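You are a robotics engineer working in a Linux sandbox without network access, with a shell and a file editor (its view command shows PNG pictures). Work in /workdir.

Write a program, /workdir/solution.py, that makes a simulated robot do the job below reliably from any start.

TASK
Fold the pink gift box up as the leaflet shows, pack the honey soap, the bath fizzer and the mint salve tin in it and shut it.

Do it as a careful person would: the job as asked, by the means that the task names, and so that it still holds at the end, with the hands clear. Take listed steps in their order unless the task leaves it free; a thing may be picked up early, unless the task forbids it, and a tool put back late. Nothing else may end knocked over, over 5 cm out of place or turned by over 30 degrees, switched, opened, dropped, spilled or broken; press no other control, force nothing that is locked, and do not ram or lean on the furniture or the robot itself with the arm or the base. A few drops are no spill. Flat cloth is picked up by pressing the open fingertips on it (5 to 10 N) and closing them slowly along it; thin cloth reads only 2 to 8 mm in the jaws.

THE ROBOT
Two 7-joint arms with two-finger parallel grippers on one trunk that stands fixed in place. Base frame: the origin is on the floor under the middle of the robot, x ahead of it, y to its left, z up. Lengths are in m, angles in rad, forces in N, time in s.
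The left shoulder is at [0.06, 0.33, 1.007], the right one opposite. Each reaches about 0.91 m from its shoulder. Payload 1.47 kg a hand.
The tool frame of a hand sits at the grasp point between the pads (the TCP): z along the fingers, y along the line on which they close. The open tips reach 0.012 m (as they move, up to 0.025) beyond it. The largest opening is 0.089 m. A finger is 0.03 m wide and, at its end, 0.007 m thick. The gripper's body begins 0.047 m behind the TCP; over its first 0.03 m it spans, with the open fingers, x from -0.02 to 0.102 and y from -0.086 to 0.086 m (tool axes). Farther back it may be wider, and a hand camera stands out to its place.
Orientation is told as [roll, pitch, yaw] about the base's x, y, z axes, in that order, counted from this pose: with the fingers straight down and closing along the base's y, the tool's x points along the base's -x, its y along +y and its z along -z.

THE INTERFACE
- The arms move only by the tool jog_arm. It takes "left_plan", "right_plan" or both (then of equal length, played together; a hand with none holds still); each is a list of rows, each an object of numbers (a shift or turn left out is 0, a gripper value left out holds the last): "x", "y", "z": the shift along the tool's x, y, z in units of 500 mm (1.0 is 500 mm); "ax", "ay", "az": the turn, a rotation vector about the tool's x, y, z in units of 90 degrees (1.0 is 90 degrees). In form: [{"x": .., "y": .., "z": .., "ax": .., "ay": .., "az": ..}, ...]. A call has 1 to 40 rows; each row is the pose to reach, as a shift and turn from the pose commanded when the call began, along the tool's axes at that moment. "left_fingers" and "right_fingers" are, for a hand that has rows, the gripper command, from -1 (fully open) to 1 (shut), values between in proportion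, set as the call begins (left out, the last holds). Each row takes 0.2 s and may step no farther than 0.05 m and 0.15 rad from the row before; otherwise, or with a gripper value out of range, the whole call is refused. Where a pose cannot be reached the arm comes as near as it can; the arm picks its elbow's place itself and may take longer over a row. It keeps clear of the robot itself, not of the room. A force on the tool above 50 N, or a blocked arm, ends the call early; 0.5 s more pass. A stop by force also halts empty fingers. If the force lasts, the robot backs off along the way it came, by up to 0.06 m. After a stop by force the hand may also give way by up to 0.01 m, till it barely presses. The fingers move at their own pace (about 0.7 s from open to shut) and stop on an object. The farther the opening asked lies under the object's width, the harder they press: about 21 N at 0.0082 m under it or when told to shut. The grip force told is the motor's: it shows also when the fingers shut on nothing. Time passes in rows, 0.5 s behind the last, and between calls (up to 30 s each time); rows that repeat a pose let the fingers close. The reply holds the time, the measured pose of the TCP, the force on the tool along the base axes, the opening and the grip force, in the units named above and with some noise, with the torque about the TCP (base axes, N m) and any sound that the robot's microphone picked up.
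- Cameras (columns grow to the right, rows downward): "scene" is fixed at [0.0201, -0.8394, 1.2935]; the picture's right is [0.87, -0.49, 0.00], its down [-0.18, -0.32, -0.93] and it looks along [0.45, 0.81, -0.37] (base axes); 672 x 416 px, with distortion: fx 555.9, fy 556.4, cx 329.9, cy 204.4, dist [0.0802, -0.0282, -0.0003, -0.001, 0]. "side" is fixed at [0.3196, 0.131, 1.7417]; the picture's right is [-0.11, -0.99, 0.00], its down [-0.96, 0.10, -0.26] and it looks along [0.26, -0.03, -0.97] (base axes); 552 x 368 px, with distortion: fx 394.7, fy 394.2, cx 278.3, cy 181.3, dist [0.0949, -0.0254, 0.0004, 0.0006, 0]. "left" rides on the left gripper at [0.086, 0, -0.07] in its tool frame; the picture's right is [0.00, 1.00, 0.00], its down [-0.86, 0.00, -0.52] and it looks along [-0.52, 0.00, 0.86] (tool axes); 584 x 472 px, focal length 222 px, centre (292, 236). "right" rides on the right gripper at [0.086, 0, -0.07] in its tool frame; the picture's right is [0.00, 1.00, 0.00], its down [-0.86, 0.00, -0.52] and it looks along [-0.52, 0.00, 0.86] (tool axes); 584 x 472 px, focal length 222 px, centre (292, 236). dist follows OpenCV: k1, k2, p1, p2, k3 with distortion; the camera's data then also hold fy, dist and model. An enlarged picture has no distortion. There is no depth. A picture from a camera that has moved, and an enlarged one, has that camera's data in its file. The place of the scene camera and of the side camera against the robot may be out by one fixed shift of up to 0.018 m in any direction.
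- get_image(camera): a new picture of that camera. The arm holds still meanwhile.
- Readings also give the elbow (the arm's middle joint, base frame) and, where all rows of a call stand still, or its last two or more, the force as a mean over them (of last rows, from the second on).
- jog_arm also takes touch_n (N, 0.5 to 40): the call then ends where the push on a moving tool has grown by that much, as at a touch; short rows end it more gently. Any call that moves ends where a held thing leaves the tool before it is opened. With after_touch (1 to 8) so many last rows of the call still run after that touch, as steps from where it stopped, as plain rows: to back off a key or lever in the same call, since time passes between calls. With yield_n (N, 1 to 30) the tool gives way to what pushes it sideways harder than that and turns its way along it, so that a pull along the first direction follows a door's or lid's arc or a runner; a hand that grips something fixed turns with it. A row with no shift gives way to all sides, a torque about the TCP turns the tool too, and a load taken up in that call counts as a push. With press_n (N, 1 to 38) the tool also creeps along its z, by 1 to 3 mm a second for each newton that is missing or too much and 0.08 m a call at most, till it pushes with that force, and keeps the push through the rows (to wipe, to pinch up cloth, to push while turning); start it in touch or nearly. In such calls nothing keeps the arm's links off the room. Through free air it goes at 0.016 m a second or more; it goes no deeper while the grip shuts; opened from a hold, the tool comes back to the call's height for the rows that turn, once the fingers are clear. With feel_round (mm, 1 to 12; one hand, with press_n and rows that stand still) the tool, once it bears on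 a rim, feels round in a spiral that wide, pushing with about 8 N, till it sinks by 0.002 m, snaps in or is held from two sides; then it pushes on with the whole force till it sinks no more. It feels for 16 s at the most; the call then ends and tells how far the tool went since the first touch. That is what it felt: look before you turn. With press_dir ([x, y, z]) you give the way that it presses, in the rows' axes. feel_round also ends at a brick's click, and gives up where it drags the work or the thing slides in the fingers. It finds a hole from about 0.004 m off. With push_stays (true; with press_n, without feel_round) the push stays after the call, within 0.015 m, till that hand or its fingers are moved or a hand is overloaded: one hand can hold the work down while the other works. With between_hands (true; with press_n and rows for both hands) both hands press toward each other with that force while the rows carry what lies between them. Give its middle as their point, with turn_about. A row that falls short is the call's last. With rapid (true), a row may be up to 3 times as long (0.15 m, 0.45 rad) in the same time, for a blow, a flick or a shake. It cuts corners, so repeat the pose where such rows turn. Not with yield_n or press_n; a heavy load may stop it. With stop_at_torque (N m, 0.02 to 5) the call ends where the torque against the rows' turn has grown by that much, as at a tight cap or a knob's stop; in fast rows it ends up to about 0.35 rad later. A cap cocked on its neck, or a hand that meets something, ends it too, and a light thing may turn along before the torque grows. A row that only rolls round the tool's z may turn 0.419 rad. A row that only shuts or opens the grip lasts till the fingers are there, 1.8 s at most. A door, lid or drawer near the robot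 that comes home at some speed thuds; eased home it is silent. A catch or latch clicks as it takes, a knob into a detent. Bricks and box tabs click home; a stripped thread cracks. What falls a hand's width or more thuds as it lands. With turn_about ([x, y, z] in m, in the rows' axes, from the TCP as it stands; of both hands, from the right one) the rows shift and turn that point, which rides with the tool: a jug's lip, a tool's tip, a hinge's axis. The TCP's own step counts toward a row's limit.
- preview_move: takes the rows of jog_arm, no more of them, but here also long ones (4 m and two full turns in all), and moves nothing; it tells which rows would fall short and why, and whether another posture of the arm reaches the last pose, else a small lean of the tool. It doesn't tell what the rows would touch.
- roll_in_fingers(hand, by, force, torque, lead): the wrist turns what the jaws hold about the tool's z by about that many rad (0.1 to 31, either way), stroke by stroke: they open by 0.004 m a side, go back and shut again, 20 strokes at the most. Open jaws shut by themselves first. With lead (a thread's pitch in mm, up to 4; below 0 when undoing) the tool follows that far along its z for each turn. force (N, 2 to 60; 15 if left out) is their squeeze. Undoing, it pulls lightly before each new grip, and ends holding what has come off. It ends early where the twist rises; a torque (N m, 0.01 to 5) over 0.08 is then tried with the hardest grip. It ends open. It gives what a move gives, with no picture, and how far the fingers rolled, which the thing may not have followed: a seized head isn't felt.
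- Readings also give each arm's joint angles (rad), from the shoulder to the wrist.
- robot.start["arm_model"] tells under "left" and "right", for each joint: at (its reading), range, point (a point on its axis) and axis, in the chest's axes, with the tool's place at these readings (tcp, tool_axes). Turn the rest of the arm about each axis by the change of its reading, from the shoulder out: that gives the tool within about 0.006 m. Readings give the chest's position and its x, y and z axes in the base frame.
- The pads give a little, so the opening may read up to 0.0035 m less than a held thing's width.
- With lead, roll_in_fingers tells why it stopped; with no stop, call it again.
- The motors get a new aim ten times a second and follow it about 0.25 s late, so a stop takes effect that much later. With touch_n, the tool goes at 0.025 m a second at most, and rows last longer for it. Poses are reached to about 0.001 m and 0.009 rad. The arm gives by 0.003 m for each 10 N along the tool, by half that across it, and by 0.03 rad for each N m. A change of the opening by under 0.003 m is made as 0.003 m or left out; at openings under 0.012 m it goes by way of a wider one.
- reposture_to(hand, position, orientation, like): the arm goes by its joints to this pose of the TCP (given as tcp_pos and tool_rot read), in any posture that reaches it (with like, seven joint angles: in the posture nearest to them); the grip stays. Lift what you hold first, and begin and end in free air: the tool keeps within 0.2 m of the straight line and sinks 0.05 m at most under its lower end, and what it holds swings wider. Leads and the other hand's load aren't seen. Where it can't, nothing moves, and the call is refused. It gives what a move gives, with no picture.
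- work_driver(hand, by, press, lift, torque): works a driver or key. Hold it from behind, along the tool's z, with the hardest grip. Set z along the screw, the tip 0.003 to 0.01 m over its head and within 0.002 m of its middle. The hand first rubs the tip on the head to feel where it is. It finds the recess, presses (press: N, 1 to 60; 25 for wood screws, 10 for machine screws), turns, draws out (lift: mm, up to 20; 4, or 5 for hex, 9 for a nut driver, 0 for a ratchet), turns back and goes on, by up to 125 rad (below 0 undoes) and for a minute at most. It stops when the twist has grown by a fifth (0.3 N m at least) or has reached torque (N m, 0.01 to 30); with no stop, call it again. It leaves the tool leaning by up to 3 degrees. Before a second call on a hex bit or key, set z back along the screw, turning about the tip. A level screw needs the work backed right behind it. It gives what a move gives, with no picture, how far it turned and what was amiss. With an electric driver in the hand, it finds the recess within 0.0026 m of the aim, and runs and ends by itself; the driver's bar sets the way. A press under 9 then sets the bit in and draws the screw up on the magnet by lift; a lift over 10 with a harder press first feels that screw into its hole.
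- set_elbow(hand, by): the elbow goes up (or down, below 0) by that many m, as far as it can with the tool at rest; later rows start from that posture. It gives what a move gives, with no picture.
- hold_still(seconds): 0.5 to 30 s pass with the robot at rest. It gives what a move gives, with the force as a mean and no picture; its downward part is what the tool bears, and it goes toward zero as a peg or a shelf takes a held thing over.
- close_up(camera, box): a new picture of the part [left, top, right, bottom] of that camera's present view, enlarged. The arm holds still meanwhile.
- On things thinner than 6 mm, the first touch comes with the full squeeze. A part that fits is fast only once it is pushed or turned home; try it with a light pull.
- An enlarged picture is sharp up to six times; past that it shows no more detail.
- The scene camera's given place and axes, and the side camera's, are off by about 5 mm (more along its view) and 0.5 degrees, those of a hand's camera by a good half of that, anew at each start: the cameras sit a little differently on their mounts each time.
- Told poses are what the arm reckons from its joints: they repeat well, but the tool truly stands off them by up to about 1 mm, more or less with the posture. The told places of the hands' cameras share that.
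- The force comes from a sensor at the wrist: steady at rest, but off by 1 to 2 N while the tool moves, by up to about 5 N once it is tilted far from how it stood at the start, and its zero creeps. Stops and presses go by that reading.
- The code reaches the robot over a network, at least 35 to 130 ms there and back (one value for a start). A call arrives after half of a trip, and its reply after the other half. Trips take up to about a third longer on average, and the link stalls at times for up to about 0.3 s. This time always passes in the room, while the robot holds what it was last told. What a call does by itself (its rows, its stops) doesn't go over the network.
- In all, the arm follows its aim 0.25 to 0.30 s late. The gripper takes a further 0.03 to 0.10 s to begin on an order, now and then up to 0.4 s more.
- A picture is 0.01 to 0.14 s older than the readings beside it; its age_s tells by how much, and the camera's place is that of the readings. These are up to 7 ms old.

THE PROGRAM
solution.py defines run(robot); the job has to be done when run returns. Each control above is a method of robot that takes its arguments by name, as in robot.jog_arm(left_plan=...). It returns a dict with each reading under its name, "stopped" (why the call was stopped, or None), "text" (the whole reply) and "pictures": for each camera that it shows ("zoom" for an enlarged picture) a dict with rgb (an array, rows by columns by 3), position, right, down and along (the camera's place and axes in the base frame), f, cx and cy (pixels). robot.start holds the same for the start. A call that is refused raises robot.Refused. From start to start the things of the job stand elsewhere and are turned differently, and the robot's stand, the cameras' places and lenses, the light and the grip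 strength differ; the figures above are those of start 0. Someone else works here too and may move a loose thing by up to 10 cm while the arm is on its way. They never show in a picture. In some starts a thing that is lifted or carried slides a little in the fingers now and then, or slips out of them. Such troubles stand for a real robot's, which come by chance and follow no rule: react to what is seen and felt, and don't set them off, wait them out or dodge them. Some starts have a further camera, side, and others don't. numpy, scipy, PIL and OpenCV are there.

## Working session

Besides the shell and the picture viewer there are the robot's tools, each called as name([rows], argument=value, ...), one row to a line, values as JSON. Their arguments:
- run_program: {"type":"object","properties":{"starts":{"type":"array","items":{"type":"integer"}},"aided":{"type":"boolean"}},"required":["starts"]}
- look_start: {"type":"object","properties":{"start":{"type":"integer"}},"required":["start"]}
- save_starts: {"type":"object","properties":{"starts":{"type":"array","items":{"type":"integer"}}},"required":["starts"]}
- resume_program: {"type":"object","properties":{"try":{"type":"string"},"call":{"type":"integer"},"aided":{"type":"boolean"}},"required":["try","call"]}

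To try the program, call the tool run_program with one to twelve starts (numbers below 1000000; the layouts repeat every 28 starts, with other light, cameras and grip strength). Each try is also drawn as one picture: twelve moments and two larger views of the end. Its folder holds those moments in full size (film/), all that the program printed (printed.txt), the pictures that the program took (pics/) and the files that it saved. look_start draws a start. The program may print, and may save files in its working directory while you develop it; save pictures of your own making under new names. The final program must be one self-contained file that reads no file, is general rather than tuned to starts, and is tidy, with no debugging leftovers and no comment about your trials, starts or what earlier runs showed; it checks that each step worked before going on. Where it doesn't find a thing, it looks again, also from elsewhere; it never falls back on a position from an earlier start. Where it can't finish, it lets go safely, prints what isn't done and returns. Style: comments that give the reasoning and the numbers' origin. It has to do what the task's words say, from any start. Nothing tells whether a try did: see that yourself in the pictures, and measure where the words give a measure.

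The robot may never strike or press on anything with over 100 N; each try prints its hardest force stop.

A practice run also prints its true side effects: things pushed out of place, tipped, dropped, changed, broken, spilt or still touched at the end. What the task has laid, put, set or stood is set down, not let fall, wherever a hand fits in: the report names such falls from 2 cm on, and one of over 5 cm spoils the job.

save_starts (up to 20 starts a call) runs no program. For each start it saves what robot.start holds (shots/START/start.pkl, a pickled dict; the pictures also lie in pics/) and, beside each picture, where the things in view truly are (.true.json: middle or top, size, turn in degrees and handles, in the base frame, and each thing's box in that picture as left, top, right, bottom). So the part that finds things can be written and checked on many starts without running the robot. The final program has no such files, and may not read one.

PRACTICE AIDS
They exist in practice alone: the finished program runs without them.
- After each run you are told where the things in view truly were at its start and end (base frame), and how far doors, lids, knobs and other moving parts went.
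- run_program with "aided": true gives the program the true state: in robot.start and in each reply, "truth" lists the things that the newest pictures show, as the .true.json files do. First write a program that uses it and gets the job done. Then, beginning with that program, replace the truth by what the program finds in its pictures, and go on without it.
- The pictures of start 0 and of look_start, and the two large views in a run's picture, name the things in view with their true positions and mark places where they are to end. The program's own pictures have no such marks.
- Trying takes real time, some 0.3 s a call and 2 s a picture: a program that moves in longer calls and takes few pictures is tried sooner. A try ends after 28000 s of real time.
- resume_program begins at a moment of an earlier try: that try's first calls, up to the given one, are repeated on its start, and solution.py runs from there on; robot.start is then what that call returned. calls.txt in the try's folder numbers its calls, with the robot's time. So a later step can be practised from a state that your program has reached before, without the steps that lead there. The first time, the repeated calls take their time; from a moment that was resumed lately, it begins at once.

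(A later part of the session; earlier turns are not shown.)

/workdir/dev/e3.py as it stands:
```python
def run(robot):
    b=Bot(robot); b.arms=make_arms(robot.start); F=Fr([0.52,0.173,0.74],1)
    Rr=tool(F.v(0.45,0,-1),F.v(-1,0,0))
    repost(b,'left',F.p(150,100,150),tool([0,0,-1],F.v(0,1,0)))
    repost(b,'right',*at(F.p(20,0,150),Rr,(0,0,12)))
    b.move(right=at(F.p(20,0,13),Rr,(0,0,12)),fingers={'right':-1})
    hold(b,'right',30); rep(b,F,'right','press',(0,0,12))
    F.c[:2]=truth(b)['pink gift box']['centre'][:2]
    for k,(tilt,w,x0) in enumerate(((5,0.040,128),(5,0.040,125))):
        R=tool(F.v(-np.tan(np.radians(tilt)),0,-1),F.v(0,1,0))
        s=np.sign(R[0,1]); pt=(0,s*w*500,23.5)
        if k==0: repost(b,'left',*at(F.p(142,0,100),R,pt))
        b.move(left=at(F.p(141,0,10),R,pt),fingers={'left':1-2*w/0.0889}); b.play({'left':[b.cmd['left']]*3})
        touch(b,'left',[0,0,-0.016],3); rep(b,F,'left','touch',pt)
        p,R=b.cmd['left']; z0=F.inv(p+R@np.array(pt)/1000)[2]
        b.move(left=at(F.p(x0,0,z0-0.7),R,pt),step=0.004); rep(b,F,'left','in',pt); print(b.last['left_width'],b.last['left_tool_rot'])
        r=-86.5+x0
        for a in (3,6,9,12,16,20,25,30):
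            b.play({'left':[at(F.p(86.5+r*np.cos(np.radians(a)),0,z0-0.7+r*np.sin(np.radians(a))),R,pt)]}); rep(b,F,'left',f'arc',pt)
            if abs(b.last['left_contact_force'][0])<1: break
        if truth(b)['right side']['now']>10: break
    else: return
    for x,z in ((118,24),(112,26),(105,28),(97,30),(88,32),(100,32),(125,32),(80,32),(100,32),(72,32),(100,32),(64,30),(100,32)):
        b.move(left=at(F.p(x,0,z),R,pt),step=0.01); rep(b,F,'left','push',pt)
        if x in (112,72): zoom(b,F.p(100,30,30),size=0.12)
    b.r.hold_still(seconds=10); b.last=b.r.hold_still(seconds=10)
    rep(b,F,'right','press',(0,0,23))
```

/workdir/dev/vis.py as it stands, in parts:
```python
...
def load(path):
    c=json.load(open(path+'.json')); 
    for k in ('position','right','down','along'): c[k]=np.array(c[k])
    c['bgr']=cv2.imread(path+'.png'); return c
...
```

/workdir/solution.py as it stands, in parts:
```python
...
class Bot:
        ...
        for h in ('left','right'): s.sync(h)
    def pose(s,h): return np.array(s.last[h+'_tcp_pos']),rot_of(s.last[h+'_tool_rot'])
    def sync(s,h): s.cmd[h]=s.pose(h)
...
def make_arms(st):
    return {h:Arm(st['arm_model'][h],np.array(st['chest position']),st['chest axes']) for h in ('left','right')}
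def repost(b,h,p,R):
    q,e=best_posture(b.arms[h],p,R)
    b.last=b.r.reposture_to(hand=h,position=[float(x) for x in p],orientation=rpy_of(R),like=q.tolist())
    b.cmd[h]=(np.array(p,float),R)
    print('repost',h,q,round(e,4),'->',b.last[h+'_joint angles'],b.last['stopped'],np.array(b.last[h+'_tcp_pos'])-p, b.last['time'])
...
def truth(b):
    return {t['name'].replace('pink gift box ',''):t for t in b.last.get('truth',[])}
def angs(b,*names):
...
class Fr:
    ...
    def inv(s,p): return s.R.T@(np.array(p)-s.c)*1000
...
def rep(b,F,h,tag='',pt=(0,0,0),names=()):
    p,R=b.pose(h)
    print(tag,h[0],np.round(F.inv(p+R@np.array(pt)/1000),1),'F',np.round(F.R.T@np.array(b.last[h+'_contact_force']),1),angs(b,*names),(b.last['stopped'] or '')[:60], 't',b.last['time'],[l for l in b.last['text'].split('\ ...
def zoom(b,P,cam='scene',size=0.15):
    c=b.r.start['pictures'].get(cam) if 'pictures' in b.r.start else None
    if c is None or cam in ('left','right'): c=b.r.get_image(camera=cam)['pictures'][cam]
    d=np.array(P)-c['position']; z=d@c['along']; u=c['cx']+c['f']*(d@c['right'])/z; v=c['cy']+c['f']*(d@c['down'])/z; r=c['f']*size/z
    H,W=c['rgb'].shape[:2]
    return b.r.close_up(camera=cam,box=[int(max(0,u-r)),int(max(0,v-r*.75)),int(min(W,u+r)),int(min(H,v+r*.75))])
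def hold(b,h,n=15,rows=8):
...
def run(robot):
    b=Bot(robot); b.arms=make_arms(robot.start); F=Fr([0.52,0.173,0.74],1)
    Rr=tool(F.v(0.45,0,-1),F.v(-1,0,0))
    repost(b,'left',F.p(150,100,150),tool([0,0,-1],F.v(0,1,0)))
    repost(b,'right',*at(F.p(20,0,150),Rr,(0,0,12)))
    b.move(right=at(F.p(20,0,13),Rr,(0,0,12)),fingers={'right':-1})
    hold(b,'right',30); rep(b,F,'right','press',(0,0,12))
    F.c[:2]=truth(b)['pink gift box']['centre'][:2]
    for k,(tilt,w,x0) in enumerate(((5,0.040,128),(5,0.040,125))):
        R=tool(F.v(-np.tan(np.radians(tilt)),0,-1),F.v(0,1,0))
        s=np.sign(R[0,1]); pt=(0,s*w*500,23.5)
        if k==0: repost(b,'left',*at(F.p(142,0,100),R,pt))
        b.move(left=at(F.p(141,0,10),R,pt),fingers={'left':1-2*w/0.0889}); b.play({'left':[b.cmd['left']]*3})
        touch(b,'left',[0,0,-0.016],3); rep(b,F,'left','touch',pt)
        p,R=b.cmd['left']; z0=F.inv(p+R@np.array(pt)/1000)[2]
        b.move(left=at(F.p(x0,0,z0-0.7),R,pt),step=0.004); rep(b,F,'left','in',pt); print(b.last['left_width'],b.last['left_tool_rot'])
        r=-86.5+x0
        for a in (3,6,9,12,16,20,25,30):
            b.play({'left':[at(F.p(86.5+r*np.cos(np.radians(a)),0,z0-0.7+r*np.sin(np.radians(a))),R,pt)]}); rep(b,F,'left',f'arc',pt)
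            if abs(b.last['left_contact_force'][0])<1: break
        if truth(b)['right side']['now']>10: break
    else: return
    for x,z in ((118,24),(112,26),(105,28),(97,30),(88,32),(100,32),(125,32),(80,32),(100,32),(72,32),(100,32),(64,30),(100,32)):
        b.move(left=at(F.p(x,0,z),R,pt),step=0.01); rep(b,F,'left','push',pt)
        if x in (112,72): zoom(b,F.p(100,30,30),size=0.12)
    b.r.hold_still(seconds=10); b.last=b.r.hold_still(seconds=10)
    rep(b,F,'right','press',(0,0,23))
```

View /workdir/dev/t.png

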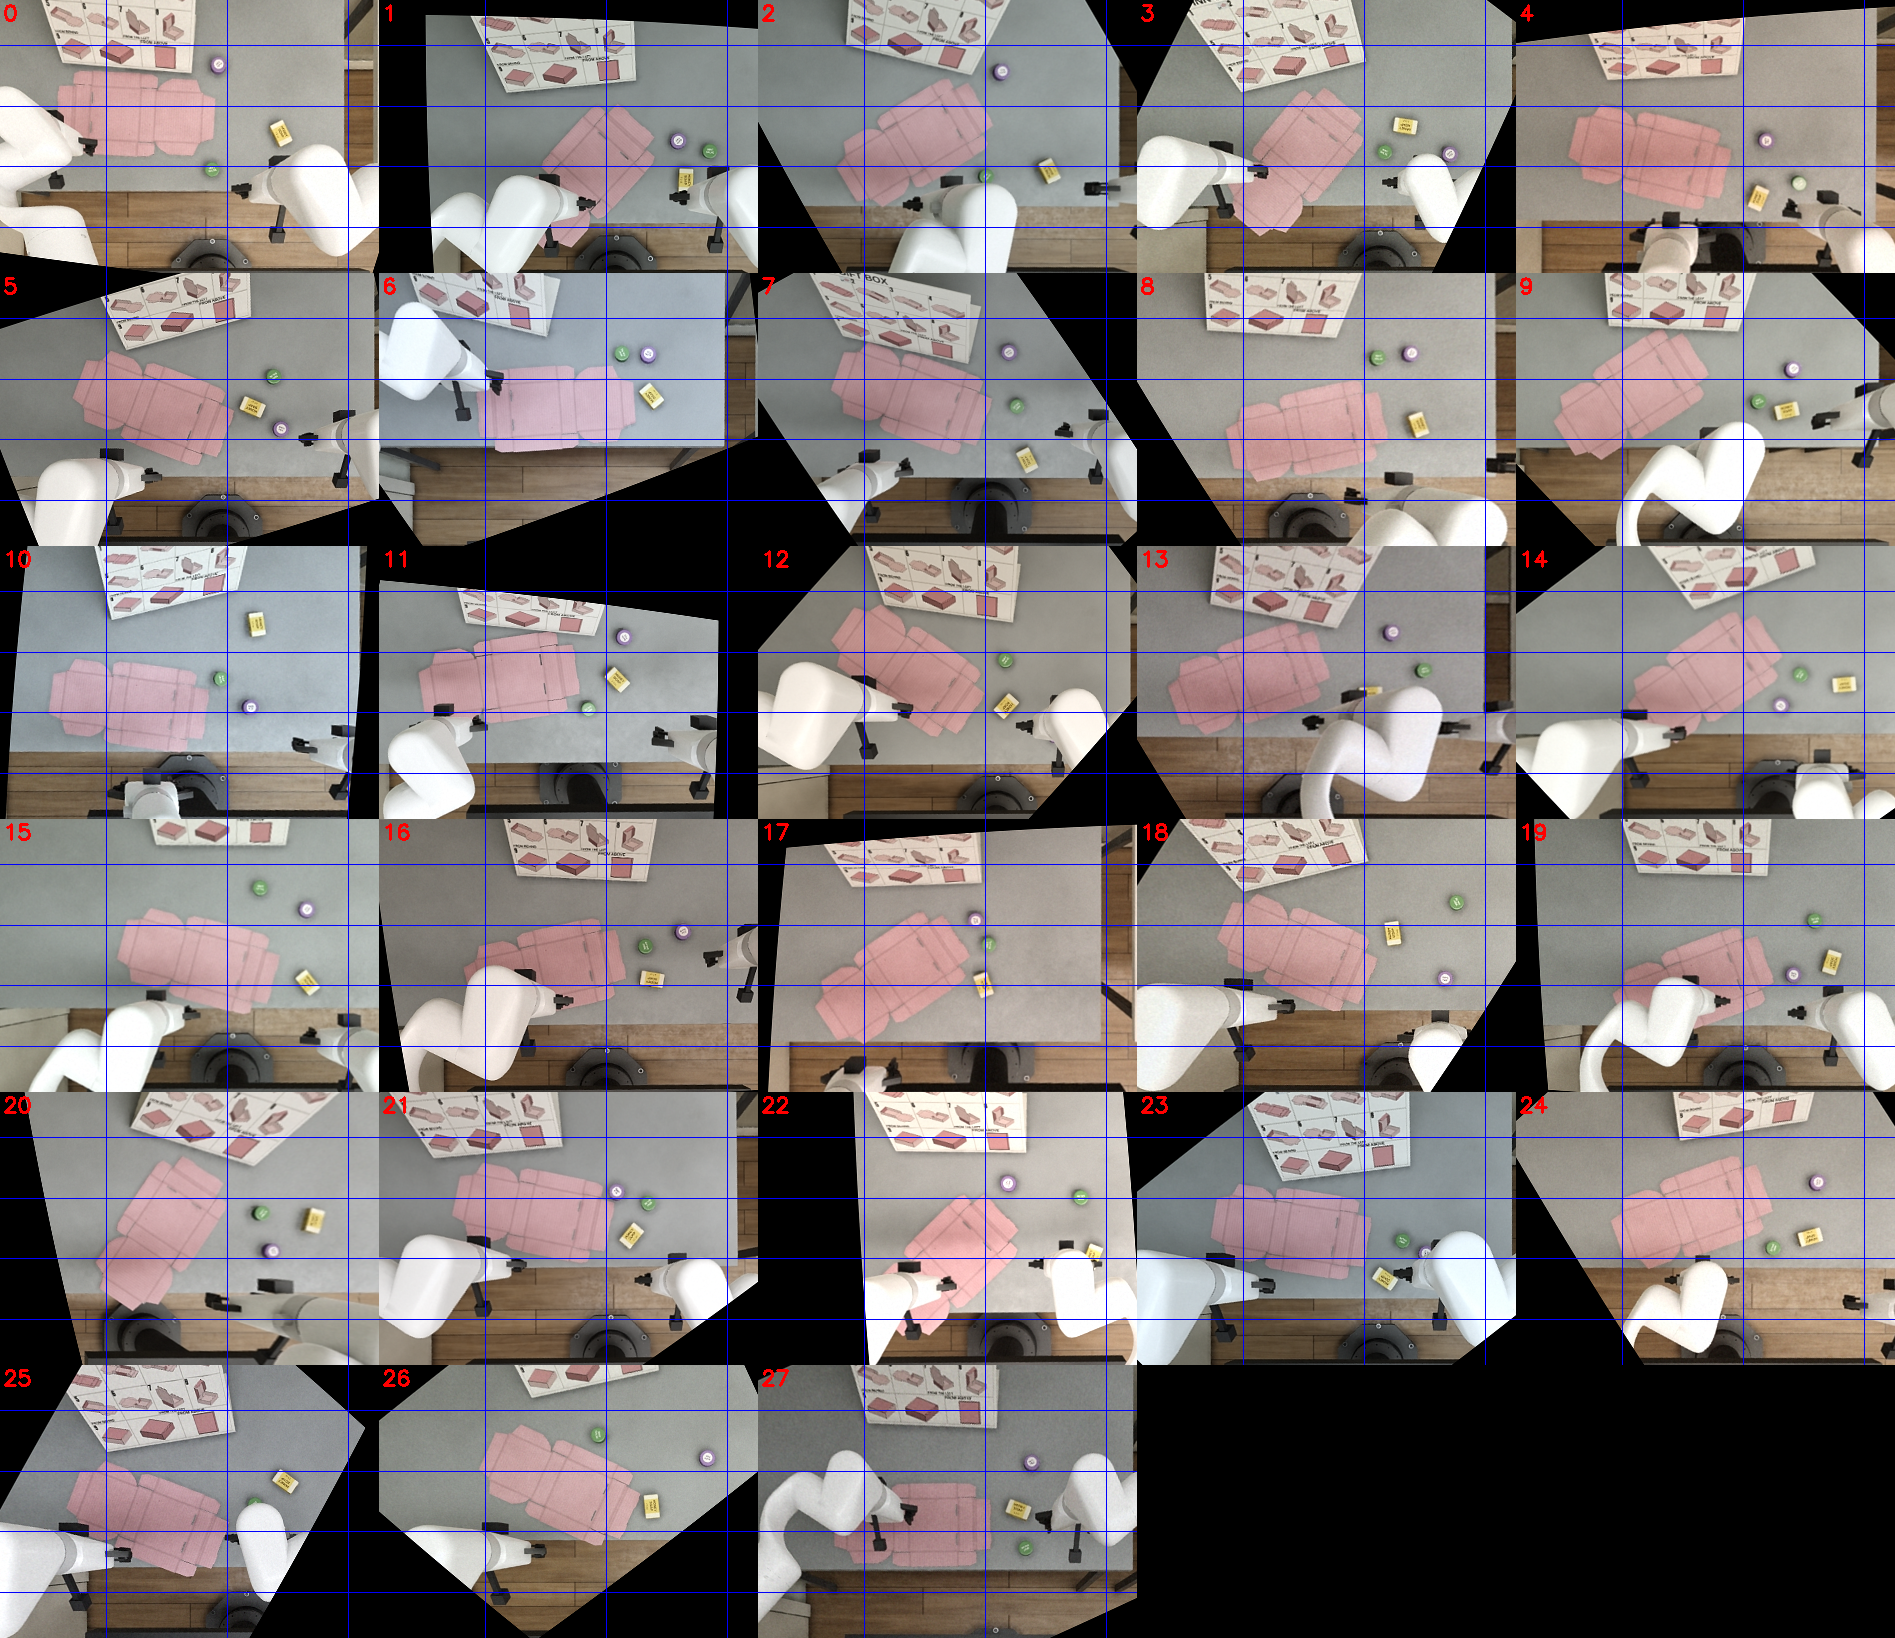

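```bash
cd /workdir
mkdir -p dev/src; cat > dev/src/a_geom.py <<'E'
import time
import numpy as np
import cv2
from scipy.spatial.transform import Rotation

HANDS = ('left', 'right')
X, Y, Z = np.eye(3)
TOOL_AT_ZERO = np.diag([-1.0, 1.0, -1.0])


def vec(*v):
    return np.array(v, float)


def unit(v):
    return np.asarray(v, float) / np.linalg.norm(v)


def sind(a):
    return np.sin(np.radians(a))


def cosd(a):
    return np.cos(np.radians(a))


def turn(axis, degrees):
    return cv2.Rodrigues(unit(axis) * np.radians(degrees))[0]


def tool(z, x):
    z = unit(z)
    x = unit(np.asarray(x, float) - z * np.dot(x, z))
    return np.column_stack([x, np.cross(z, x), z])


def tip_reach(width):
    return np.sqrt(55.0 ** 2 - (width / 2 - 9.0) ** 2) - 30.1


def placed(point, rot, on_tool):
    return np.asarray(point, float) - rot @ np.asarray(on_tool, float), rot


class Frame:
    def __init__(self, origin, yaw):
        self.origin, self.yaw = np.array(origin, float), float(yaw)
        self.rot = turn(Z, yaw)

    def point(self, p):
        return np.asarray(p, float) @ self.rot.T + self.origin

    def local(self, p):
        return (np.asarray(p, float) - self.origin) @ self.rot

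    def pose(self, point, rot, on_tool=(0, 0, 0)):
        return placed(self.point(point), self.rot @ rot, on_tool)


class Chain:
    REST = vec(0.3, 0.1, 0.0, 1.7, 0.0, 1.4, 0.0)
    WEIGHT = vec(0.3, 1.0, 3.0, 0.3, 1.0, 0.3, 0.1)

    def __init__(self, model, chest, axes):
        axes, chest = np.array(axes, float).T, 1000 * np.array(chest)
        self.at = np.array(model['at'])
        self.low, self.high = np.array(model['range']).T
        self.points = 1000 * np.array(model['point']) @ axes.T + chest
        self.axes = np.array([unit(axes @ a) for a in model['axis']])
        self.tcp = 1000 * axes @ model['tcp'] + chest
        self.rot = Rotation.from_matrix(axes @ np.array(model['tool_axes']).T).as_matrix()

    def forward(self, q):
        rot, shift, points, axes = np.eye(3), np.zeros(3), [], []
        for point, axis, angle in zip(self.points, self.axes, q - self.at):
            points.append(rot @ point + shift)
            axes.append(rot @ axis)
            rot = rot @ cv2.Rodrigues(axis * angle)[0]
            shift = points[-1] - rot @ point
        return rot @ self.tcp + shift, rot @ self.rot, np.array(points), np.array(axes)

    def solve(self, pose, q, relax=40):
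        q = np.array(q, float)
        for i in range(relax + 20):
            p, rot, points, axes = self.forward(q)
            miss = np.r_[pose[0] - p, 300 * cv2.Rodrigues(pose[1] @ rot.T)[0].ravel()]
            if i >= relax and np.linalg.norm(miss) < 0.1:
                break
            jac = np.vstack([np.cross(axes, p - points).T, 300 * axes.T])
            inverse = jac.T @ np.linalg.inv(jac @ jac.T + 100 * np.eye(6))
            step = inverse @ miss
            if i < relax:
                pull = 0.2 * self.WEIGHT * (self.REST - q)
                step += pull - inverse @ (jac @ pull)
            step *= min(1.0, 0.4 / max(np.abs(step).max(), 1e-9))
            q = np.clip(q + step, self.low + 0.03, self.high - 0.03)
        return q, np.linalg.norm(miss)

    def posture(self, pose):
        tries = [self.solve(pose, np.r_[self.REST[:6], roll]) for roll in (-2.0, 0.0, 2.0)]
        return min(tries, key=lambda t: t[1] + self.WEIGHT @ (t[0] - self.REST) ** 2)


def hand_blocks(width):
    tip, half = tip_reach(width), width / 2
    blocks = [(-25, 25, -52, 52, -100, -47), (-38, 38, -52, 52, -250, -100),
              (-61, -25, -18, 18, -118, -79), (72, 109, -15, 15, -102, -63),
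              (38, 80, -7, 7, -132, -88)]
    for x, y0, y1, z0, z1 in ((15.5, half, half + 6.3, tip - 43, tip),
                              (8.3, half, half + 12.7, tip - 43, tip - 9),
                              (14, 0.75 * half, half + 22, -50, tip - 43),
                              (10, half, 51 + 0.4 * width, -55 - 0.35 * width, tip - 56)):
        blocks += [(-x, x, y0, y1, z0, z1), (-x, x, -y1, -y0, z0, z1)]
    return np.array(blocks, float).reshape(-1, 3, 2)


def hand_points(pose, width, spacing=8):
    points = []
    for block in hand_blocks(width):
        lines = [np.linspace(a, b, int((b - a) / spacing) + 2) for a, b in block]
        grid = np.stack(np.meshgrid(*lines), -1).reshape(-1, 3)
        points.append(grid[np.any((grid == block[:, 0]) | (grid == block[:, 1]), axis=1)])
    return np.vstack(points) @ pose[1].T + pose[0]


def gap_to_hand(points, pose, width):
    local = ((points - pose[0]) @ pose[1])[:, None]
    blocks = hand_blocks(width)
    outside = np.maximum(np.maximum(blocks[:, :, 0] - local, local - blocks[:, :, 1]), 0)
    return np.sqrt((outside ** 2).sum(-1).min())
E
cat > dev/src/b_motion.py <<'E'


class Trouble(Exception):
    pass


class Hand:
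    def __init__(self, rig, name):
        self.rig, self.name = rig, name
        self.aim = self.pose
        self.opening = self.width

    def read(self, key):
        return np.array(self.rig.state[f'{self.name}_{key}'])

    @property
    def pose(self):
        return (1000 * self.read('tcp_pos'),
                Rotation.from_euler('xyz', self.read('tool_rot')).as_matrix() @ TOOL_AT_ZERO)

    @property
    def width(self):
        return 1000 * float(self.read('width'))

    @property
    def force(self):
        return self.read('contact_force')

    def where(self, on_tool):
        p, rot = self.pose
        return p + rot @ np.asarray(on_tool, float)

    def row(self, pose):
        p, rot = self.aim
        shift = rot.T @ (pose[0] - p) / 500
        twist = cv2.Rodrigues(rot.T @ pose[1])[0].ravel() / (np.pi / 2)
        return dict(zip(('x', 'y', 'z', 'ax', 'ay', 'az'), np.r_[shift, twist].tolist()))

    def follow(self, *poses, step=35.0, swing=7.0, opening=None, rest=0, **options):
        path, last = [], self.aim
        for p, rot in poses:
            twist = cv2.Rodrigues(last[1].T @ rot)[0].ravel()
            count = int(np.ceil(max(np.linalg.norm(p - last[0]) / step,
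                                    np.degrees(np.linalg.norm(twist)) / swing, 1)))
            path += [(last[0] + (p - last[0]) * t, last[1] @ cv2.Rodrigues(twist * t)[0])
                     for t in np.arange(1, count + 1) / count]
            last = p, rot
        path += [last] * rest
        if opening is not None:
            self.opening = opening
            options[f'{self.name}_fingers'] = float(np.clip(1 - opening / 44.45, -1, 1))
        for first in range(0, len(path), 40):
            part = path[first:first + 40]
            reply = self.rig.call('jog_arm', **{f'{self.name}_plan': [self.row(p) for p in part]}, **options)
            if reply['stopped'] or 'out of reach' in reply['text']:
                self.aim = self.pose
                if not reply['stopped']:
                    raise Trouble(f'the {self.name} hand cannot reach')
                return False
            self.aim = part[-1]
        return True

    def shift(self, by, **options):
        return self.follow((self.aim[0] + np.asarray(by, float), self.aim[1]), **options)

    def grip(self, opening):
        self.follow(opening=opening, rest=2)

    def touch(self, by, newtons=3.0):
        return not self.shift(by, step=2.5, touch_n=newtons)

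    def press(self, newtons, rows=8):
        self.follow(rest=rows, press_n=newtons, push_stays=True, press_dir=(self.aim[1].T @ -Z).tolist())
        self.aim = self.pose

    def let_up(self, by=15.0):
        self.aim = self.pose
        self.shift(by * Z)
        self.aim = self.pose

    def repose(self, pose):
        q, miss = self.rig.chains[self.name].posture(pose)
        angles = Rotation.from_matrix(pose[1] @ TOOL_AT_ZERO.T).as_euler('xyz')
        self.rig.call('reposture_to', hand=self.name, position=(pose[0] / 1000).tolist(),
                      orientation=angles.tolist(), like=q.tolist())
        self.aim = pose


class Rig:
    def __init__(self, robot):
        self.robot, self.state = robot, dict(robot.start)
        start = robot.start
        if 'arm_model' not in start:
            start = START0
        self.chains = {h: Chain(start['arm_model'][h], start['chest position'], start['chest axes']) for h in HANDS}
        self.left, self.right = (Hand(self, h) for h in HANDS)

    def call(self, control, **arguments):
        reply = getattr(self.robot, control)(**arguments)
        self.state.update(reply)
        return reply
E
python3 - <<'E'
import pickle
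s=pickle.load(open('/workdir/shots/27/start.pkl','rb'))
open('/workdir/dev/src/dev_start0.py','w').write('START0='+repr({k:s[k] for k in ('arm_model','chest position','chest axes')})+'\n')
E
cat > dev/src/dev_util.py <<'E'
np.set_printoptions(precision=1, suppress=True, linewidth=200)
SHORT={'right side':'RS','left side':'LS','right front ear':'RFE','left front ear':'LFE','right back ear':'RBE','left back ear':'LBE','front wall':'FW','wall top':'WT','inner wall':'IW','back wall':'BW','lid':'LID','lid flap':'FL','right lid wing':'RW','left lid wing':'LW'}
def truth(rig):
    return {t['name'].replace('pink gift box ',''):t for t in rig.state.get('truth',[])}
def true_frame(rig):
    T=truth(rig); t=T['pink gift box']; c=1000*np.array(t['centre']); c[2]=740
    yaw=t['yaw']
    if 'left side' in T and 'right side' in T and 'back wall' in T and 'front wall' in T:
        a=np.array(T['right side']['pivot'])-T['left side']['pivot']; b=np.array(T['back wall']['pivot'])-T['front wall']['pivot']
        yaw=np.degrees(np.arctan2(a[1]-b[0],a[0]+b[1]))
    return Frame(c,yaw)
def angs(rig):
    T=truth(rig); s=' '.join(f"{SHORT[n]}={T[n]['now']}" for n in SHORT if n in T and abs(T[n]['now'])>0.5)
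    if 'pink gift box' in T: t=T['pink gift box']; s+=f" box={[int(round(1000*x)) for x in t['centre']]},{t['yaw']:.0f},{t['tilt']}"
    return s
def rep(h,F,tag='',pt=(0,0,0)):
    st=h.rig.state
    extra=[l[:90] for l in st['text'].split('\n') if 'reach' in l or 'sound' in l or 'heard' in l or 'click' in l]
    print(tag,h.name[0],F.local(h.where(pt)),'F',F.rot.T@h.force,f'w{h.width:.1f}',angs(h.rig),(st['stopped'] or '')[:50],*extra)
def zoom(rig,P,cam='scene',size=150):
    if not hasattr(rig,'cams'): rig.cams={}
    c=rig.cams.get(cam) if cam in ('scene','side') else None
    if c is None:
        c=rig.robot.start.get('pictures',{}).get(cam) if cam in ('scene','side') else None
        if c is None: c=rig.call('get_image',camera=cam)['pictures'][cam]
        rig.cams[cam]=c
    d=np.array(P)-1000*np.array(c['position']); z=d@c['along']; u=c['cx']+c['f']*(d@c['right'])/z; v=c['cy']+c['f']*(d@c['down'])/z; r=c['f']*size/z
    H,W=c['rgb'].shape[:2]
    return rig.call('close_up',camera=cam,box=[int(max(0,u-r)),int(max(0,v-r*.75)),int(min(W,u+r)),int(min(H,v+r*.75))])
def handgap(rig,a=None,wa=None):
    return round(float(gap_to_hand(hand_points(rig.left.pose,rig.left.width),rig.right.pose,rig.right.width)))
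E
cat > dev/mk.sh <<'E'
#!/bin/bash
cd /workdir; cat dev/src/[a-z]_*.py dev/src/dev_*.py $1 > solution.py; python3 -m py_compile solution.py
E
chmod +x dev/mk.sh
cat > dev/e4.py <<'E'
def holder_pose(F,y,lean,w=50):
    R=tool(vec(0,-np.sign(y)*sind(lean),-cosd(lean)),vec(0,np.sign(y),0))
    return F.pose((0,y,3+11.5*sind(lean)+4*(1-cosd(lean))+3),R,(0,0,tip_reach(w)))
def up(pose,h): return pose[0]+h*Z,pose[1]
def run(robot):
    rig=Rig(robot); L,R=rig.left,rig.right
    F=true_frame(rig); G=Frame((575,170,740),0)
    R.repose((vec(450,-250,1000),tool(-Z,X)))
    rot=tool(-Z,X); pt=(0,0,tip_reach(89))
    L.repose(F.pose((0,60,150),rot,pt))
    L.follow(F.pose((0,60,7),rot,pt)); L.press(8); rep(L,F,'drag',pt)
    z=L.where(pt)[2]-740
    L.follow(G.pose((0,60,z-2.5),rot,pt),step=15,swing=4); rep(L,G,'dragged',pt)
    L.let_up(120); rep(L,G,'up',pt)
    F=true_frame(rig)
    Rl=lambda s:tool(vec(-s*sind(5),0,-cosd(5)),Y)
    L.repose(F.pose((0,120,150),Rl(1)))
    P=holder_pose(F,-40,33); R.repose(up(P,120)); R.follow(P,opening=50); R.press(25); rep(R,F,'hold')
    for s in (1,-1):
        F=true_frame(rig); rot=Rl(s); pt=(0,s*20*np.sign(rot[0,1]),tip_reach(40))
        Q=lambda x,z:F.pose((s*x,10,z),rot,pt)
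        L.follow(Q(142,90),Q(142,6),opening=40)
        if s>0: L.touch(-9*Z); z0=F.local(L.where(pt))[2]-0.5
        else: z0=-2
        rep(L,F,'down',pt)
        L.follow(Q(128,z0),step=4); rep(L,F,'in',pt)
        L.follow(*[Q(86.5+41.5*cosd(a),z0+41.5*sind(a)) for a in range(6,61,6)]); rep(L,F,'60',pt)
        L.follow(*[Q(86.5+r*cosd(a),z0+r*sind(a)) for a,r in ((50,46),(40,50),(30,54))],Q(140,12)); rep(L,F,'back',pt)
        top=lambda a:(86.5+49.2*cosd(a)+1.5*sind(a),1.5+49.2*sind(a)-1.5*cosd(a)-15)
        def spot(a):
            if a<=90: return top(a)
            return 86.5+34*cosd(a)+1.5*sind(a),1.5+34*sind(a)-1.5*cosd(a)
        L.follow(*[Q(*spot(a)) for a in range(30,91,10)],step=8); rep(L,F,'90',pt)
        for a in (105,115,120,125,130):
            L.follow(Q(*spot(100)),Q(*spot(a)),step=8); rep(L,F,str(a),pt); print('gap',handgap(rig))
            if a==120: zoom(rig,F.point((0,0,50)),size=200)
            L.follow(Q(*spot(100)),Q(115,34),step=8); rep(L,F,'free',pt)
            if truth(rig)[('right' if s>0 else 'left')+' side']['now']>91: break
        L.shift(60*Z)
    zoom(rig,F.point((0,0,50)),size=200)
    rep(R,F,'hold')
E
dev/mk.sh dev/e4.py
```

```text
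(no output)
```

run_program(starts=[24], aided=true)

```text
start 24: the program ran to its end; ended at 93 s after 46 calls; force stops 0; side effects: gift box is still touched; picture: runs/012_start24/film.png
truly, at the start (base frame, m): pink gift box middle [0.675, 0.1, 0.741], turned 20.0 degrees; honey soap middle [0.575, -0.22, 0.75], turned 106.0 degrees; pink gift box inside top [0.674, 0.102, 0.743], turned 20.0 degrees; bath fizzer middle [0.752, -0.244, 0.75], turned -11.0 degrees; mint salve tin middle [0.539, -0.1, 0.749], turned 161.0 degrees; pink gift box left back ear middle [0.535, 0.162, 0.741], turned to 0.0 degrees (shut 90.0, open 0.0); pink gift box left lid wing middle [0.509, 0.264, 0.741], turned to 0.0 degrees (shut 90.0, open 0.0); pink gift box left side middle [0.57, 0.063, 0.741], turned to 0.0 degrees (shut 90.0, open 0.0); pink gift box back wall middle [0.639, 0.2, 0.741], turned to -0.0 degrees (shut 90.0, open 0.0); pink gift box lid middle [0.605, 0.295, 0.741], turned to 0.0 degrees (shut 90.0, open 0.0); pink gift box left front ear middle [0.606, -0.038, 0.741], turned to -0.0 degrees (shut 90.0, open 0.0); pink gift box lid flap middle [0.572, 0.386, 0.741], turned to 0.0 degrees (shut 90.0, open 0.0); pink gift box front wall middle [0.71, 0.0, 0.741], turned to -0.0 degrees (shut 90.0, open 0.0); pink gift box right back ear middle [0.744, 0.237, 0.741], turned to 0.0 degrees (shut 90.0, open 0.0); pink gift box right lid wing middle [0.699, 0.332, 0.741], turned to 0.0 degrees (shut 90.0, open 0.0); pink gift box wall top middle [0.72, -0.026, 0.741], turned to -0.0 degrees (shut 90.0, open 0.0)
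truly, at the end (base frame, m): pink gift box middle [0.594, 0.158, 0.741], turned 8.0 degrees; honey soap middle [0.575, -0.22, 0.75], turned 106.0 degrees; pink gift box inside top [0.594, 0.159, 0.743], turned 8.0 degrees; bath fizzer middle [0.752, -0.244, 0.75], turned -11.0 degrees; mint salve tin middle [0.539, -0.1, 0.749], turned 161.0 degrees; pink gift box front wall middle [0.609, 0.052, 0.742], turned to 0.0 degrees (shut 90.0, open 0.0); pink gift box wall top middle [0.613, 0.025, 0.742], turned to -0.0 degrees (shut 90.0, open 0.0); pink gift box right side middle [0.691, 0.171, 0.764], turned to 63.4 degrees (shut 90.0, open 0.0); pink gift box right front ear middle [0.706, 0.065, 0.763], turned to 0.0 degrees (shut 90.0, open 0.0); pink gift box inner wall middle [0.617, -0.002, 0.742], turned to -0.0 degrees (shut 90.0, open 0.0); pink gift box left side middle [0.484, 0.142, 0.741], turned to 0.0 degrees (shut 90.0, open 0.0); pink gift box left front ear middle [0.499, 0.036, 0.742], turned to 0.2 degrees (shut 90.0, open 0.0); pink gift box left back ear middle [0.469, 0.247, 0.742], turned to 0.0 degrees (shut 90.0, open 0.0); pink gift box back wall middle [0.579, 0.263, 0.741], turned to 0.0 degrees (shut 90.0, open 0.0); pink gift box right back ear middle [0.675, 0.276, 0.763], turned to 0.0 degrees (shut 90.0, open 0.0); pink gift box left lid wing middle [0.464, 0.352, 0.742], turned to 0.0 degrees (shut 90.0, open 0.0)
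truly, parts that move: pink gift box left back ear turns from 90 (shut) to 0 (open) degrees: 0 at the start, 0 to 0 on the way, 0 at the end; pink gift box left lid wing turns from 90 (shut) to 0 (open) degrees: 0 at the start, 0 to 0 on the way, 0 at the end; pink gift box left side turns from 90 (shut) to 0 (open) degrees: 0 at the start, -0.1 to 0 on the way, 0 at the end; pink gift box back wall turns from 90 (shut) to 0 (open) degrees: -0 at the start, -0 to -0 on the way, 0 at the end; pink gift box lid turns from 90 (shut) to 0 (open) degrees: 0 at the start, 0 to 0 on the way, -0 at the end; pink gift box left front ear turns from 90 (shut) to 0 (open) degrees: -0 at the start, -0 to 0.2 on the way, 0.2 at the end; pink gift box lid flap turns from 90 (shut) to 0 (open) degrees: 0 at the start, 0 to 0 on the way, -0 at the end; pink gift box front wall turns from 90 (shut) to 0 (open) degrees: -0 at the start, -0 to -0 on the way, 0 at the end
12.5  12.1  40.3] F [7.3 1.2 3. ] w41.6 RS=54.1 box=[593, 157, 741],8,0 
back l [139.9   9.9  11.7] F [-0.2  0.1  0.2] w40.3 RS=23.5 box=[593, 157, 741],8,0 
90 l [90.5 10.  38.4] F [3.8 0.2 1.9] w41.3 RS=83.6 box=[593, 157, 741],8,0 
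105 l [82.6 10.  38.7] F [ 3.8 -0.2  2.6] w41.3 RS=95.3 box=[593, 157, 741],8,0 
gap 25
free l [115.8  10.1  33.6] F [1.  0.2 0.7] w40.3 RS=52.4 box=[593, 157, 741],8,0 
115 l [75.7  9.9 34.3] F [ 4.  -0.   1.9] w41.3 RS=107.1 box=[593, 157, 741],8,0 
gap 24
free l [115.5  10.6  33.3] F [ 0.4  0.3 -0.1] w40.3 RS=53.1 box=[593, 157, 741],8,0 
120 l [72.9 10.  32.3] F [ 4.1 -0.3  0.6] w41.3 RS=112.6 box=[593, 157, 741],8,0 
gap 23
free l [115.5   9.5  32.7] F [-0.3  0.  -0.1] w40.3 RS=56.9 box=[593, 157, 741],8,0 
125 l [70.3 10.  31.8] F [3.3 0.5 2.1] w40.9 RS=117.3 box=[593, 157, 741],8,0 
gap 22
free l [115.1  10.   32.6] F [-0.2  0.   0.1] w40.3 RS=60.1 box=[593, 157, 741],8,0 
130 l [67.4  9.8 29.7] F [ 3.5 -0.4  2. ] w40.9 RS=122.9 box=[593, 157, 741],8,0 
gap 19
free l [115.5  10.3  33.2] F [-0.   0.5 -0.3] w40.3 RS=63.4 box=[593, 157, 741],8,0 
down l [-141.5    9.8    5.8] F [-0.2  0.   0.4] w40.3 RS=63.4 box=[593, 157, 741],8,0 
in l [-131.     9.     2.8] F [-9.4  2.7 13.7] w42.3 RS=63.4 box=[593, 157, 741],8,0 
60 l [-107.4   10.4   34.9] F [-0.1  0.   0. ] w40.3 RS=63.4 box=[594, 157, 741],8,0 
back l [-140.     9.9   12.3] F [-0.1  0.   0.1] w40.3 RS=63.4 box=[594, 157, 741],8,0 
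90 l [-87.1  10.   36.3] F [-0.1  0.  -0.1] w40.3 RS=63.4 box=[594, 157, 741],8,0 
105 l [-78.9  10.1  35.4] F [-0.2  0.   0.1] w40.3 RS=63.4 box=[594, 157, 741],8,0 
gap 26
free l [-115.2   10.3   33.9] F [-0.3  0.2  0. ] w40.3 RS=63.4 box=[594, 157, 741],8,0 
115 l [-73.1  10.1  33.1] F [-0.2  0.   0.1] w40.3 RS=63.4 box=[594, 157, 741],8,0 
gap 25
free l [-114.9    9.7   34.5] F [ 0.1 -0.   0.1] w40.3 RS=63.4 box=[594, 157, 741],8,0 
120 l [-70.6  10.7  31.7] F [0.  0.1 0.1] w40.3 RS=63.4 box=[594, 157, 741],8,0 
gap 25
free l [-115.2    9.8   34.4] F [0.  0.2 0. ] w40.3 RS=63.4 box=[594, 157, 741],8,0 
125 l [-68.1  10.1  30.9] F [-0.1  0.1  0.2] w40.3 RS=63.4 box=[594, 157, 741],8,0 
gap 23
free l [-114.8   10.1   35.1] F [ 0.1 -0.   0.1] w40.3 RS=63.4 box=[594, 158, 741],8,0 
130 l [-65.1  10.1  29.2] F [-0.1  0.   0.1] w40.3 RS=63.4 box=[594, 158, 741],8,0 
gap 20
free l [-114.5    9.8   34.6] F [0.2 0.3 0.3] w40.3 RS=63.4 box=[594, 158, 741],8,0 
hold r [  2.4 -52.1  29.4] F [-5.5 -2.2 24.3] w51.1 RS=63.4 box=[594, 158, 741],8,0
```

```bash
cd /workdir; head -8 runs/012_start24/printed.txt | cut -c1-150
cat > dev/e4.py <<'E'
def holder_pose(F,y,lean,w=50):
    R=tool(vec(0,-np.sign(y)*sind(lean),-cosd(lean)),vec(0,np.sign(y),0))
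    return F.pose((0,y,3+11.5*sind(lean)+4*(1-cosd(lean))+3),R,(0,0,tip_reach(w)))
def up(pose,h): return pose[0]+h*Z,pose[1]
def run(robot):
    rig=Rig(robot); L,R=rig.left,rig.right
    F=true_frame(rig); G=Frame((575,170,740),0)
    R.repose((vec(450,-250,1000),tool(-Z,X)))
    rot=tool(-Z,X); pt=(0,0,tip_reach(89))
    L.repose(F.pose((0,60,150),rot,pt))
    for n in (4,4,4):
        F=true_frame(rig)
        L.follow(F.pose((0,60,5),rot,pt),opening=89); L.press(n); rep(L,F,'drag',pt)
        z=L.where(pt)[2]-740
        L.follow(G.pose((0,60,z),rot,pt),step=15,swing=4,press_n=n); rep(L,G,'dragged',pt)
        L.let_up(20); rep(L,G,'up',pt)
    L.shift(100*Z)
    F=true_frame(rig)
    Rl=lambda s:tool(vec(-s*sind(5),0,-cosd(5)),Y)
    L.repose(F.pose((0,120,150),Rl(1)))
    P=holder_pose(F,-40,33,36); R.repose(up(P,120)); R.follow(P,opening=36); R.press(25); rep(R,F,'hold')
    for s in (1,-1):
        F=true_frame(rig); rot=Rl(s); pt=(0,s*20*np.sign(rot[0,1]),tip_reach(40))
        Q=lambda x,z:F.pose((s*x,20,z),rot,pt)
        L.follow(Q(142,90),Q(142,6),opening=40)
        if s>0: L.touch(-9*Z); z0=F.local(L.where(pt))[2]-0.5
        else: z0=-0.5
        rep(L,F,'down',pt)
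        L.follow(Q(128,z0),step=4); rep(L,F,'in',pt)
        L.follow(*[Q(86.5+41.5*cosd(a),z0+41.5*sind(a)) for a in range(6,61,6)]); rep(L,F,'60',pt)
        L.follow(*[Q(86.5+r*cosd(a),z0+r*sind(a)) for a,r in ((50,46),(40,50),(30,54))],Q(140,12)); rep(L,F,'back',pt)
        top=lambda a:(86.5+49.2*cosd(a)+1.5*sind(a),1.5+49.2*sind(a)-1.5*cosd(a)-15)
        def spot(a):
            if a<=90: return top(a)
            return 86.5+36*cosd(a)+1.5*sind(a),1.5+36*sind(a)-1.5*cosd(a)
        L.follow(*[Q(*spot(a)) for a in range(30,91,10)],step=8); rep(L,F,'90',pt)
        for a,wait in ((140,0),(140,20),(155,0),(165,0),(172,0),(178,0)):
            L.follow(*[Q(*spot(b)) for b in np.linspace(100,a,8)],step=8); rep(L,F,str(a),pt)
            if wait: rig.call('hold_still',seconds=wait); rep(L,F,'waited',pt); L.aim=L.pose
            if a==165: zoom(rig,F.point((0,0,50)),size=200);  print('gap',handgap(rig))
            L.follow(*[Q(*spot(b)) for b in np.linspace(a,100,6)],Q(120,34),step=8); rep(L,F,'free',pt)
            if truth(rig)[('right' if s>0 else 'left')+' side']['now']>91: break
        L.shift(60*Z)
    zoom(rig,F.point((0,0,50)),size=200)
    rep(R,F,'hold')
E
dev/mk.sh dev/e4.py
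```

```text
drag l [ 0.9 59.2  3.1] F [-2.4  0.9  7.6] w89.2  box=[676, 100, 741],20,0 
dragged l [ 3.7 57.4  2.4] F [ 2.6 -1.5  9.7] w89.6  box=[594, 154, 741],8,0 
up l [  0.5  58.5 116.1] F [-0.1  0.2  0.2] w88.9  box=[592, 155, 742],8,0 
hold r [  3.4 -51.4  29.2] F [-7.6 -4.1 24.3] w52.2  box=[594, 156, 741],8,0 
down l [141.6  10.    0.7] F [-0.6  0.6  1.5] w40.3  box=[594, 156, 741],8,0 stopped in row 4 (left hand): the force on the too
in l [133.3  11.2   2.1] F [ 9.3  0.1 -0.1] w42.0 RS=1.8 box=[593, 157, 741],8,0 
60 l [112.5  12.1  40.3] F [7.3 1.2 3. ] w41.6 RS=54.1 box=[593, 157, 741],8,0 
back l [139.9   9.9  11.7] F [-0.2  0.1  0.2] w40.3 RS=23.5 box=[593, 157, 741],8,0 
```

run_program(starts=[24], aided=true)

```text
start 24: the program ran to its end; ended at 178 s after 61 calls; force stops 0; side effects: gift box is still touched; picture: runs/013_start24/film.png
truly, at the start (base frame, m): pink gift box middle [0.675, 0.1, 0.741], turned 20.0 degrees; honey soap middle [0.575, -0.22, 0.75], turned 106.0 degrees; pink gift box inside top [0.674, 0.102, 0.743], turned 20.0 degrees; bath fizzer middle [0.752, -0.244, 0.75], turned -11.0 degrees; mint salve tin middle [0.539, -0.1, 0.749], turned 161.0 degrees; pink gift box left back ear middle [0.535, 0.162, 0.741], turned to 0.0 degrees (shut 90.0, open 0.0); pink gift box left lid wing middle [0.509, 0.264, 0.741], turned to 0.0 degrees (shut 90.0, open 0.0); pink gift box left side middle [0.57, 0.063, 0.741], turned to 0.0 degrees (shut 90.0, open 0.0); pink gift box back wall middle [0.639, 0.2, 0.741], turned to -0.0 degrees (shut 90.0, open 0.0); pink gift box lid middle [0.605, 0.295, 0.741], turned to 0.0 degrees (shut 90.0, open 0.0); pink gift box left front ear middle [0.606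, -0.038, 0.741], turned to -0.0 degrees (shut 90.0, open 0.0); pink gift box lid flap middle [0.572, 0.386, 0.741], turned to 0.0 degrees (shut 90.0, open 0.0); pink gift box front wall middle [0.71, 0.0, 0.741], turned to -0.0 degrees (shut 90.0, open 0.0); pink gift box right back ear middle [0.744, 0.237, 0.741], turned to 0.0 degrees (shut 90.0, open 0.0); pink gift box right lid wing middle [0.699, 0.332, 0.741], turned to 0.0 degrees (shut 90.0, open 0.0); pink gift box wall top middle [0.72, -0.026, 0.741], turned to -0.0 degrees (shut 90.0, open 0.0)
truly, at the end (base frame, m): pink gift box middle [0.594, 0.166, 0.741], turned 7.0 degrees; honey soap middle [0.575, -0.22, 0.75], turned 106.0 degrees; pink gift box inside top [0.594, 0.167, 0.743], turned 7.0 degrees; bath fizzer middle [0.752, -0.244, 0.75], turned -11.0 degrees; mint salve tin middle [0.539, -0.1, 0.749], turned 161.0 degrees; pink gift box front wall middle [0.607, 0.06, 0.742], turned to 0.0 degrees (shut 90.0, open 0.0); pink gift box wall top middle [0.61, 0.033, 0.742], turned to -0.0 degrees (shut 90.0, open 0.0); pink gift box right side middle [0.682, 0.176, 0.766], turned to 85.3 degrees (shut 90.0, open 0.0); pink gift box right front ear middle [0.701, 0.071, 0.765], turned to -11.1 degrees (shut 90.0, open 0.0); pink gift box inner wall middle [0.614, 0.005, 0.742], turned to -0.0 degrees (shut 90.0, open 0.0); pink gift box left side middle [0.484, 0.152, 0.741], turned to 0.0 degrees (shut 90.0, open 0.0); pink gift box left front ear middle [0.497, 0.046, 0.742], turned to 0.0 degrees (shut 90.0, open 0.0); pink gift box left back ear middle [0.471, 0.257, 0.742], turned to 0.0 degrees (shut 90.0, open 0.0); pink gift box back wall middle [0.581, 0.271, 0.741], turned to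 0.0 degrees (shut 90.0, open 0.0); pink gift box right back ear middle [0.675, 0.282, 0.765], turned to -11.1 degrees (shut 90.0, open 0.0); pink gift box left lid wing middle [0.469, 0.362, 0.742], turned to 0.0 degrees (shut 90.0, open 0.0)
truly, parts that move: pink gift box left back ear turns from 90 (shut) to 0 (open) degrees: 0 at the start, 0 to 0 on the way, 0 at the end; pink gift box left lid wing turns from 90 (shut) to 0 (open) degrees: 0 at the start, 0 to 0 on the way, 0 at the end; pink gift box left side turns from 90 (shut) to 0 (open) degrees: 0 at the start, 0 to 0 on the way, 0 at the end; pink gift box back wall turns from 90 (shut) to 0 (open) degrees: -0 at the start, -0 to -0 on the way, 0 at the end; pink gift box lid turns from 90 (shut) to 0 (open) degrees: 0 at the start, 0 to 0 on the way, -0 at the end; pink gift box left front ear turns from 90 (shut) to 0 (open) degrees: -0 at the start, -0 to -0 on the way, 0 at the end; pink gift box lid flap turns from 90 (shut) to 0 (open) degrees: 0 at the start, 0 to 0 on the way, 0 at the end; pink gift box front wall turns from 90 (shut) to 0 (open) degrees: -0 at the start, -0 to -0 on the way, 0 at the end
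0.3 RS=82.5 RFE=-5.1 RBE=-5.1 box=[589, 165, 741],7,0 
172 l [59.9 19.8 21. ] F [ 6.6  1.4 14.9] w42.3 RS=143.7 RFE=-18.5 RBE=-18.5 box=[589, 165, 741],7,0 
free l [119.   19.8  31.6] F [0.  0.2 0. ] w40.3 RS=84.0 RFE=-8.4 RBE=-8.4 box=[590, 165, 741],7,0 
178 l [61.  20.1 19. ] F [ 8.3  1.4 16.1] w42.7 RS=145.8 RFE=-24.1 RBE=-24.0 box=[590, 165, 741],7,0 
free l [118.3  19.8  31.6] F [ 0.1 -0.   0.1] w40.3 RS=85.4 RFE=-11.2 RBE=-11.2 box=[590, 165, 741],7,0 
down l [-142.5   19.4    5.1] F [0.3 0.2 0.4] w40.3 RS=85.4 RFE=-11.2 RBE=-11.2 box=[590, 165, 741],7,0 
in l [-131.5   20.1   -0.4] F [-7.8  1.6  7.1] w40.9 RS=85.3 RFE=-11.2 RBE=-11.2 box=[593, 165, 741],7,0 
60 l [-130.3   20.3    8.9] F [0.2 0.1 0.1] w39.2 RS=85.3 RFE=-11.2 RBE=-11.2 box=[594, 165, 741],7,0 stopped in row 4 (left hand): the held thing left 
back l [-140.2   20.3   11.7] F [0.1 0.3 0.2] w39.2 RS=85.3 RFE=-11.2 RBE=-11.2 box=[594, 165, 741],7,0 
90 l [-88.1  20.5  35.3] F [ 0.1 -0.   0.5] w39.2 RS=85.3 RFE=-11.2 RBE=-11.2 box=[594, 165, 741],7,0 
140 l [-60.2  20.5  25.4] F [ 0.1 -0.  -0.1] w39.2 RS=85.3 RFE=-11.2 RBE=-11.2 box=[594, 165, 741],7,0 
free l [-119.9   20.5   33.9] F [0.1 0.3 0.4] w39.2 RS=85.3 RFE=-11.2 RBE=-11.2 box=[594, 165, 741],7,0 
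140 l [-59.4  20.3  25. ] F [0.1 0.2 0.2] w39.2 RS=85.3 RFE=-11.2 RBE=-11.2 box=[594, 165, 741],7,0 
waited l [-59.8  20.3  25.3] F [0.  0.2 0.2] w39.2 RS=85.3 RFE=-11.1 RBE=-11.2 box=[594, 166, 741],7,0 
free l [-120.5   19.9   33.6] F [0.3 0.2 0.1] w39.2 RS=85.3 RFE=-11.1 RBE=-11.2 box=[594, 166, 741],7,0 
155 l [-54.1  19.5  18.4] F [0.2 0.1 0.2] w39.2 RS=85.3 RFE=-11.1 RBE=-11.2 box=[594, 166, 741],7,0 
free l [-120.4   19.2   33.5] F [ 0.1 -0.   0.3] w39.2 RS=85.3 RFE=-11.1 RBE=-11.2 box=[594, 166, 741],7,0 
165 l [-52.   20.2  12. ] F [ 0.1 -0.   0.4] w39.2 RS=85.3 RFE=-11.1 RBE=-11.2 box=[594, 166, 741],7,0 
gap 10
free l [-120.1   19.9   33.6] F [0.1 0.4 0.2] w39.2 RS=85.3 RFE=-11.1 RBE=-11.2 box=[594, 166, 741],7,0 
172 l [-50.7  20.1   7.8] F [0.1 0.1 0.3] w39.2 RS=85.3 RFE=-11.1 RBE=-11.2 box=[594, 166, 741],7,0 
free l [-120.7   20.1   33.8] F [-0.1  0.4  0.3] w39.2 RS=85.3 RFE=-11.1 RBE=-11.2 box=[594, 166, 741],7,0 
178 l [-50.2  19.9   4.6] F [0.2 0.3 0.2] w39.2 RS=85.3 RFE=-11.1 RBE=-11.2 box=[594, 166, 741],7,0 
free l [-120.5   19.6   33.5] F [0.2 0.1 0.2] w39.2 RS=85.3 RFE=-11.1 RBE=-11.1 box=[594, 166, 741],7,0 
hold r [  3.  -53.2  30.7] F [-3.1 -1.4 23.7] w37.1 RS=85.3 RFE=-11.1 RBE=-11.1 box=[594, 166, 741],7,0
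```

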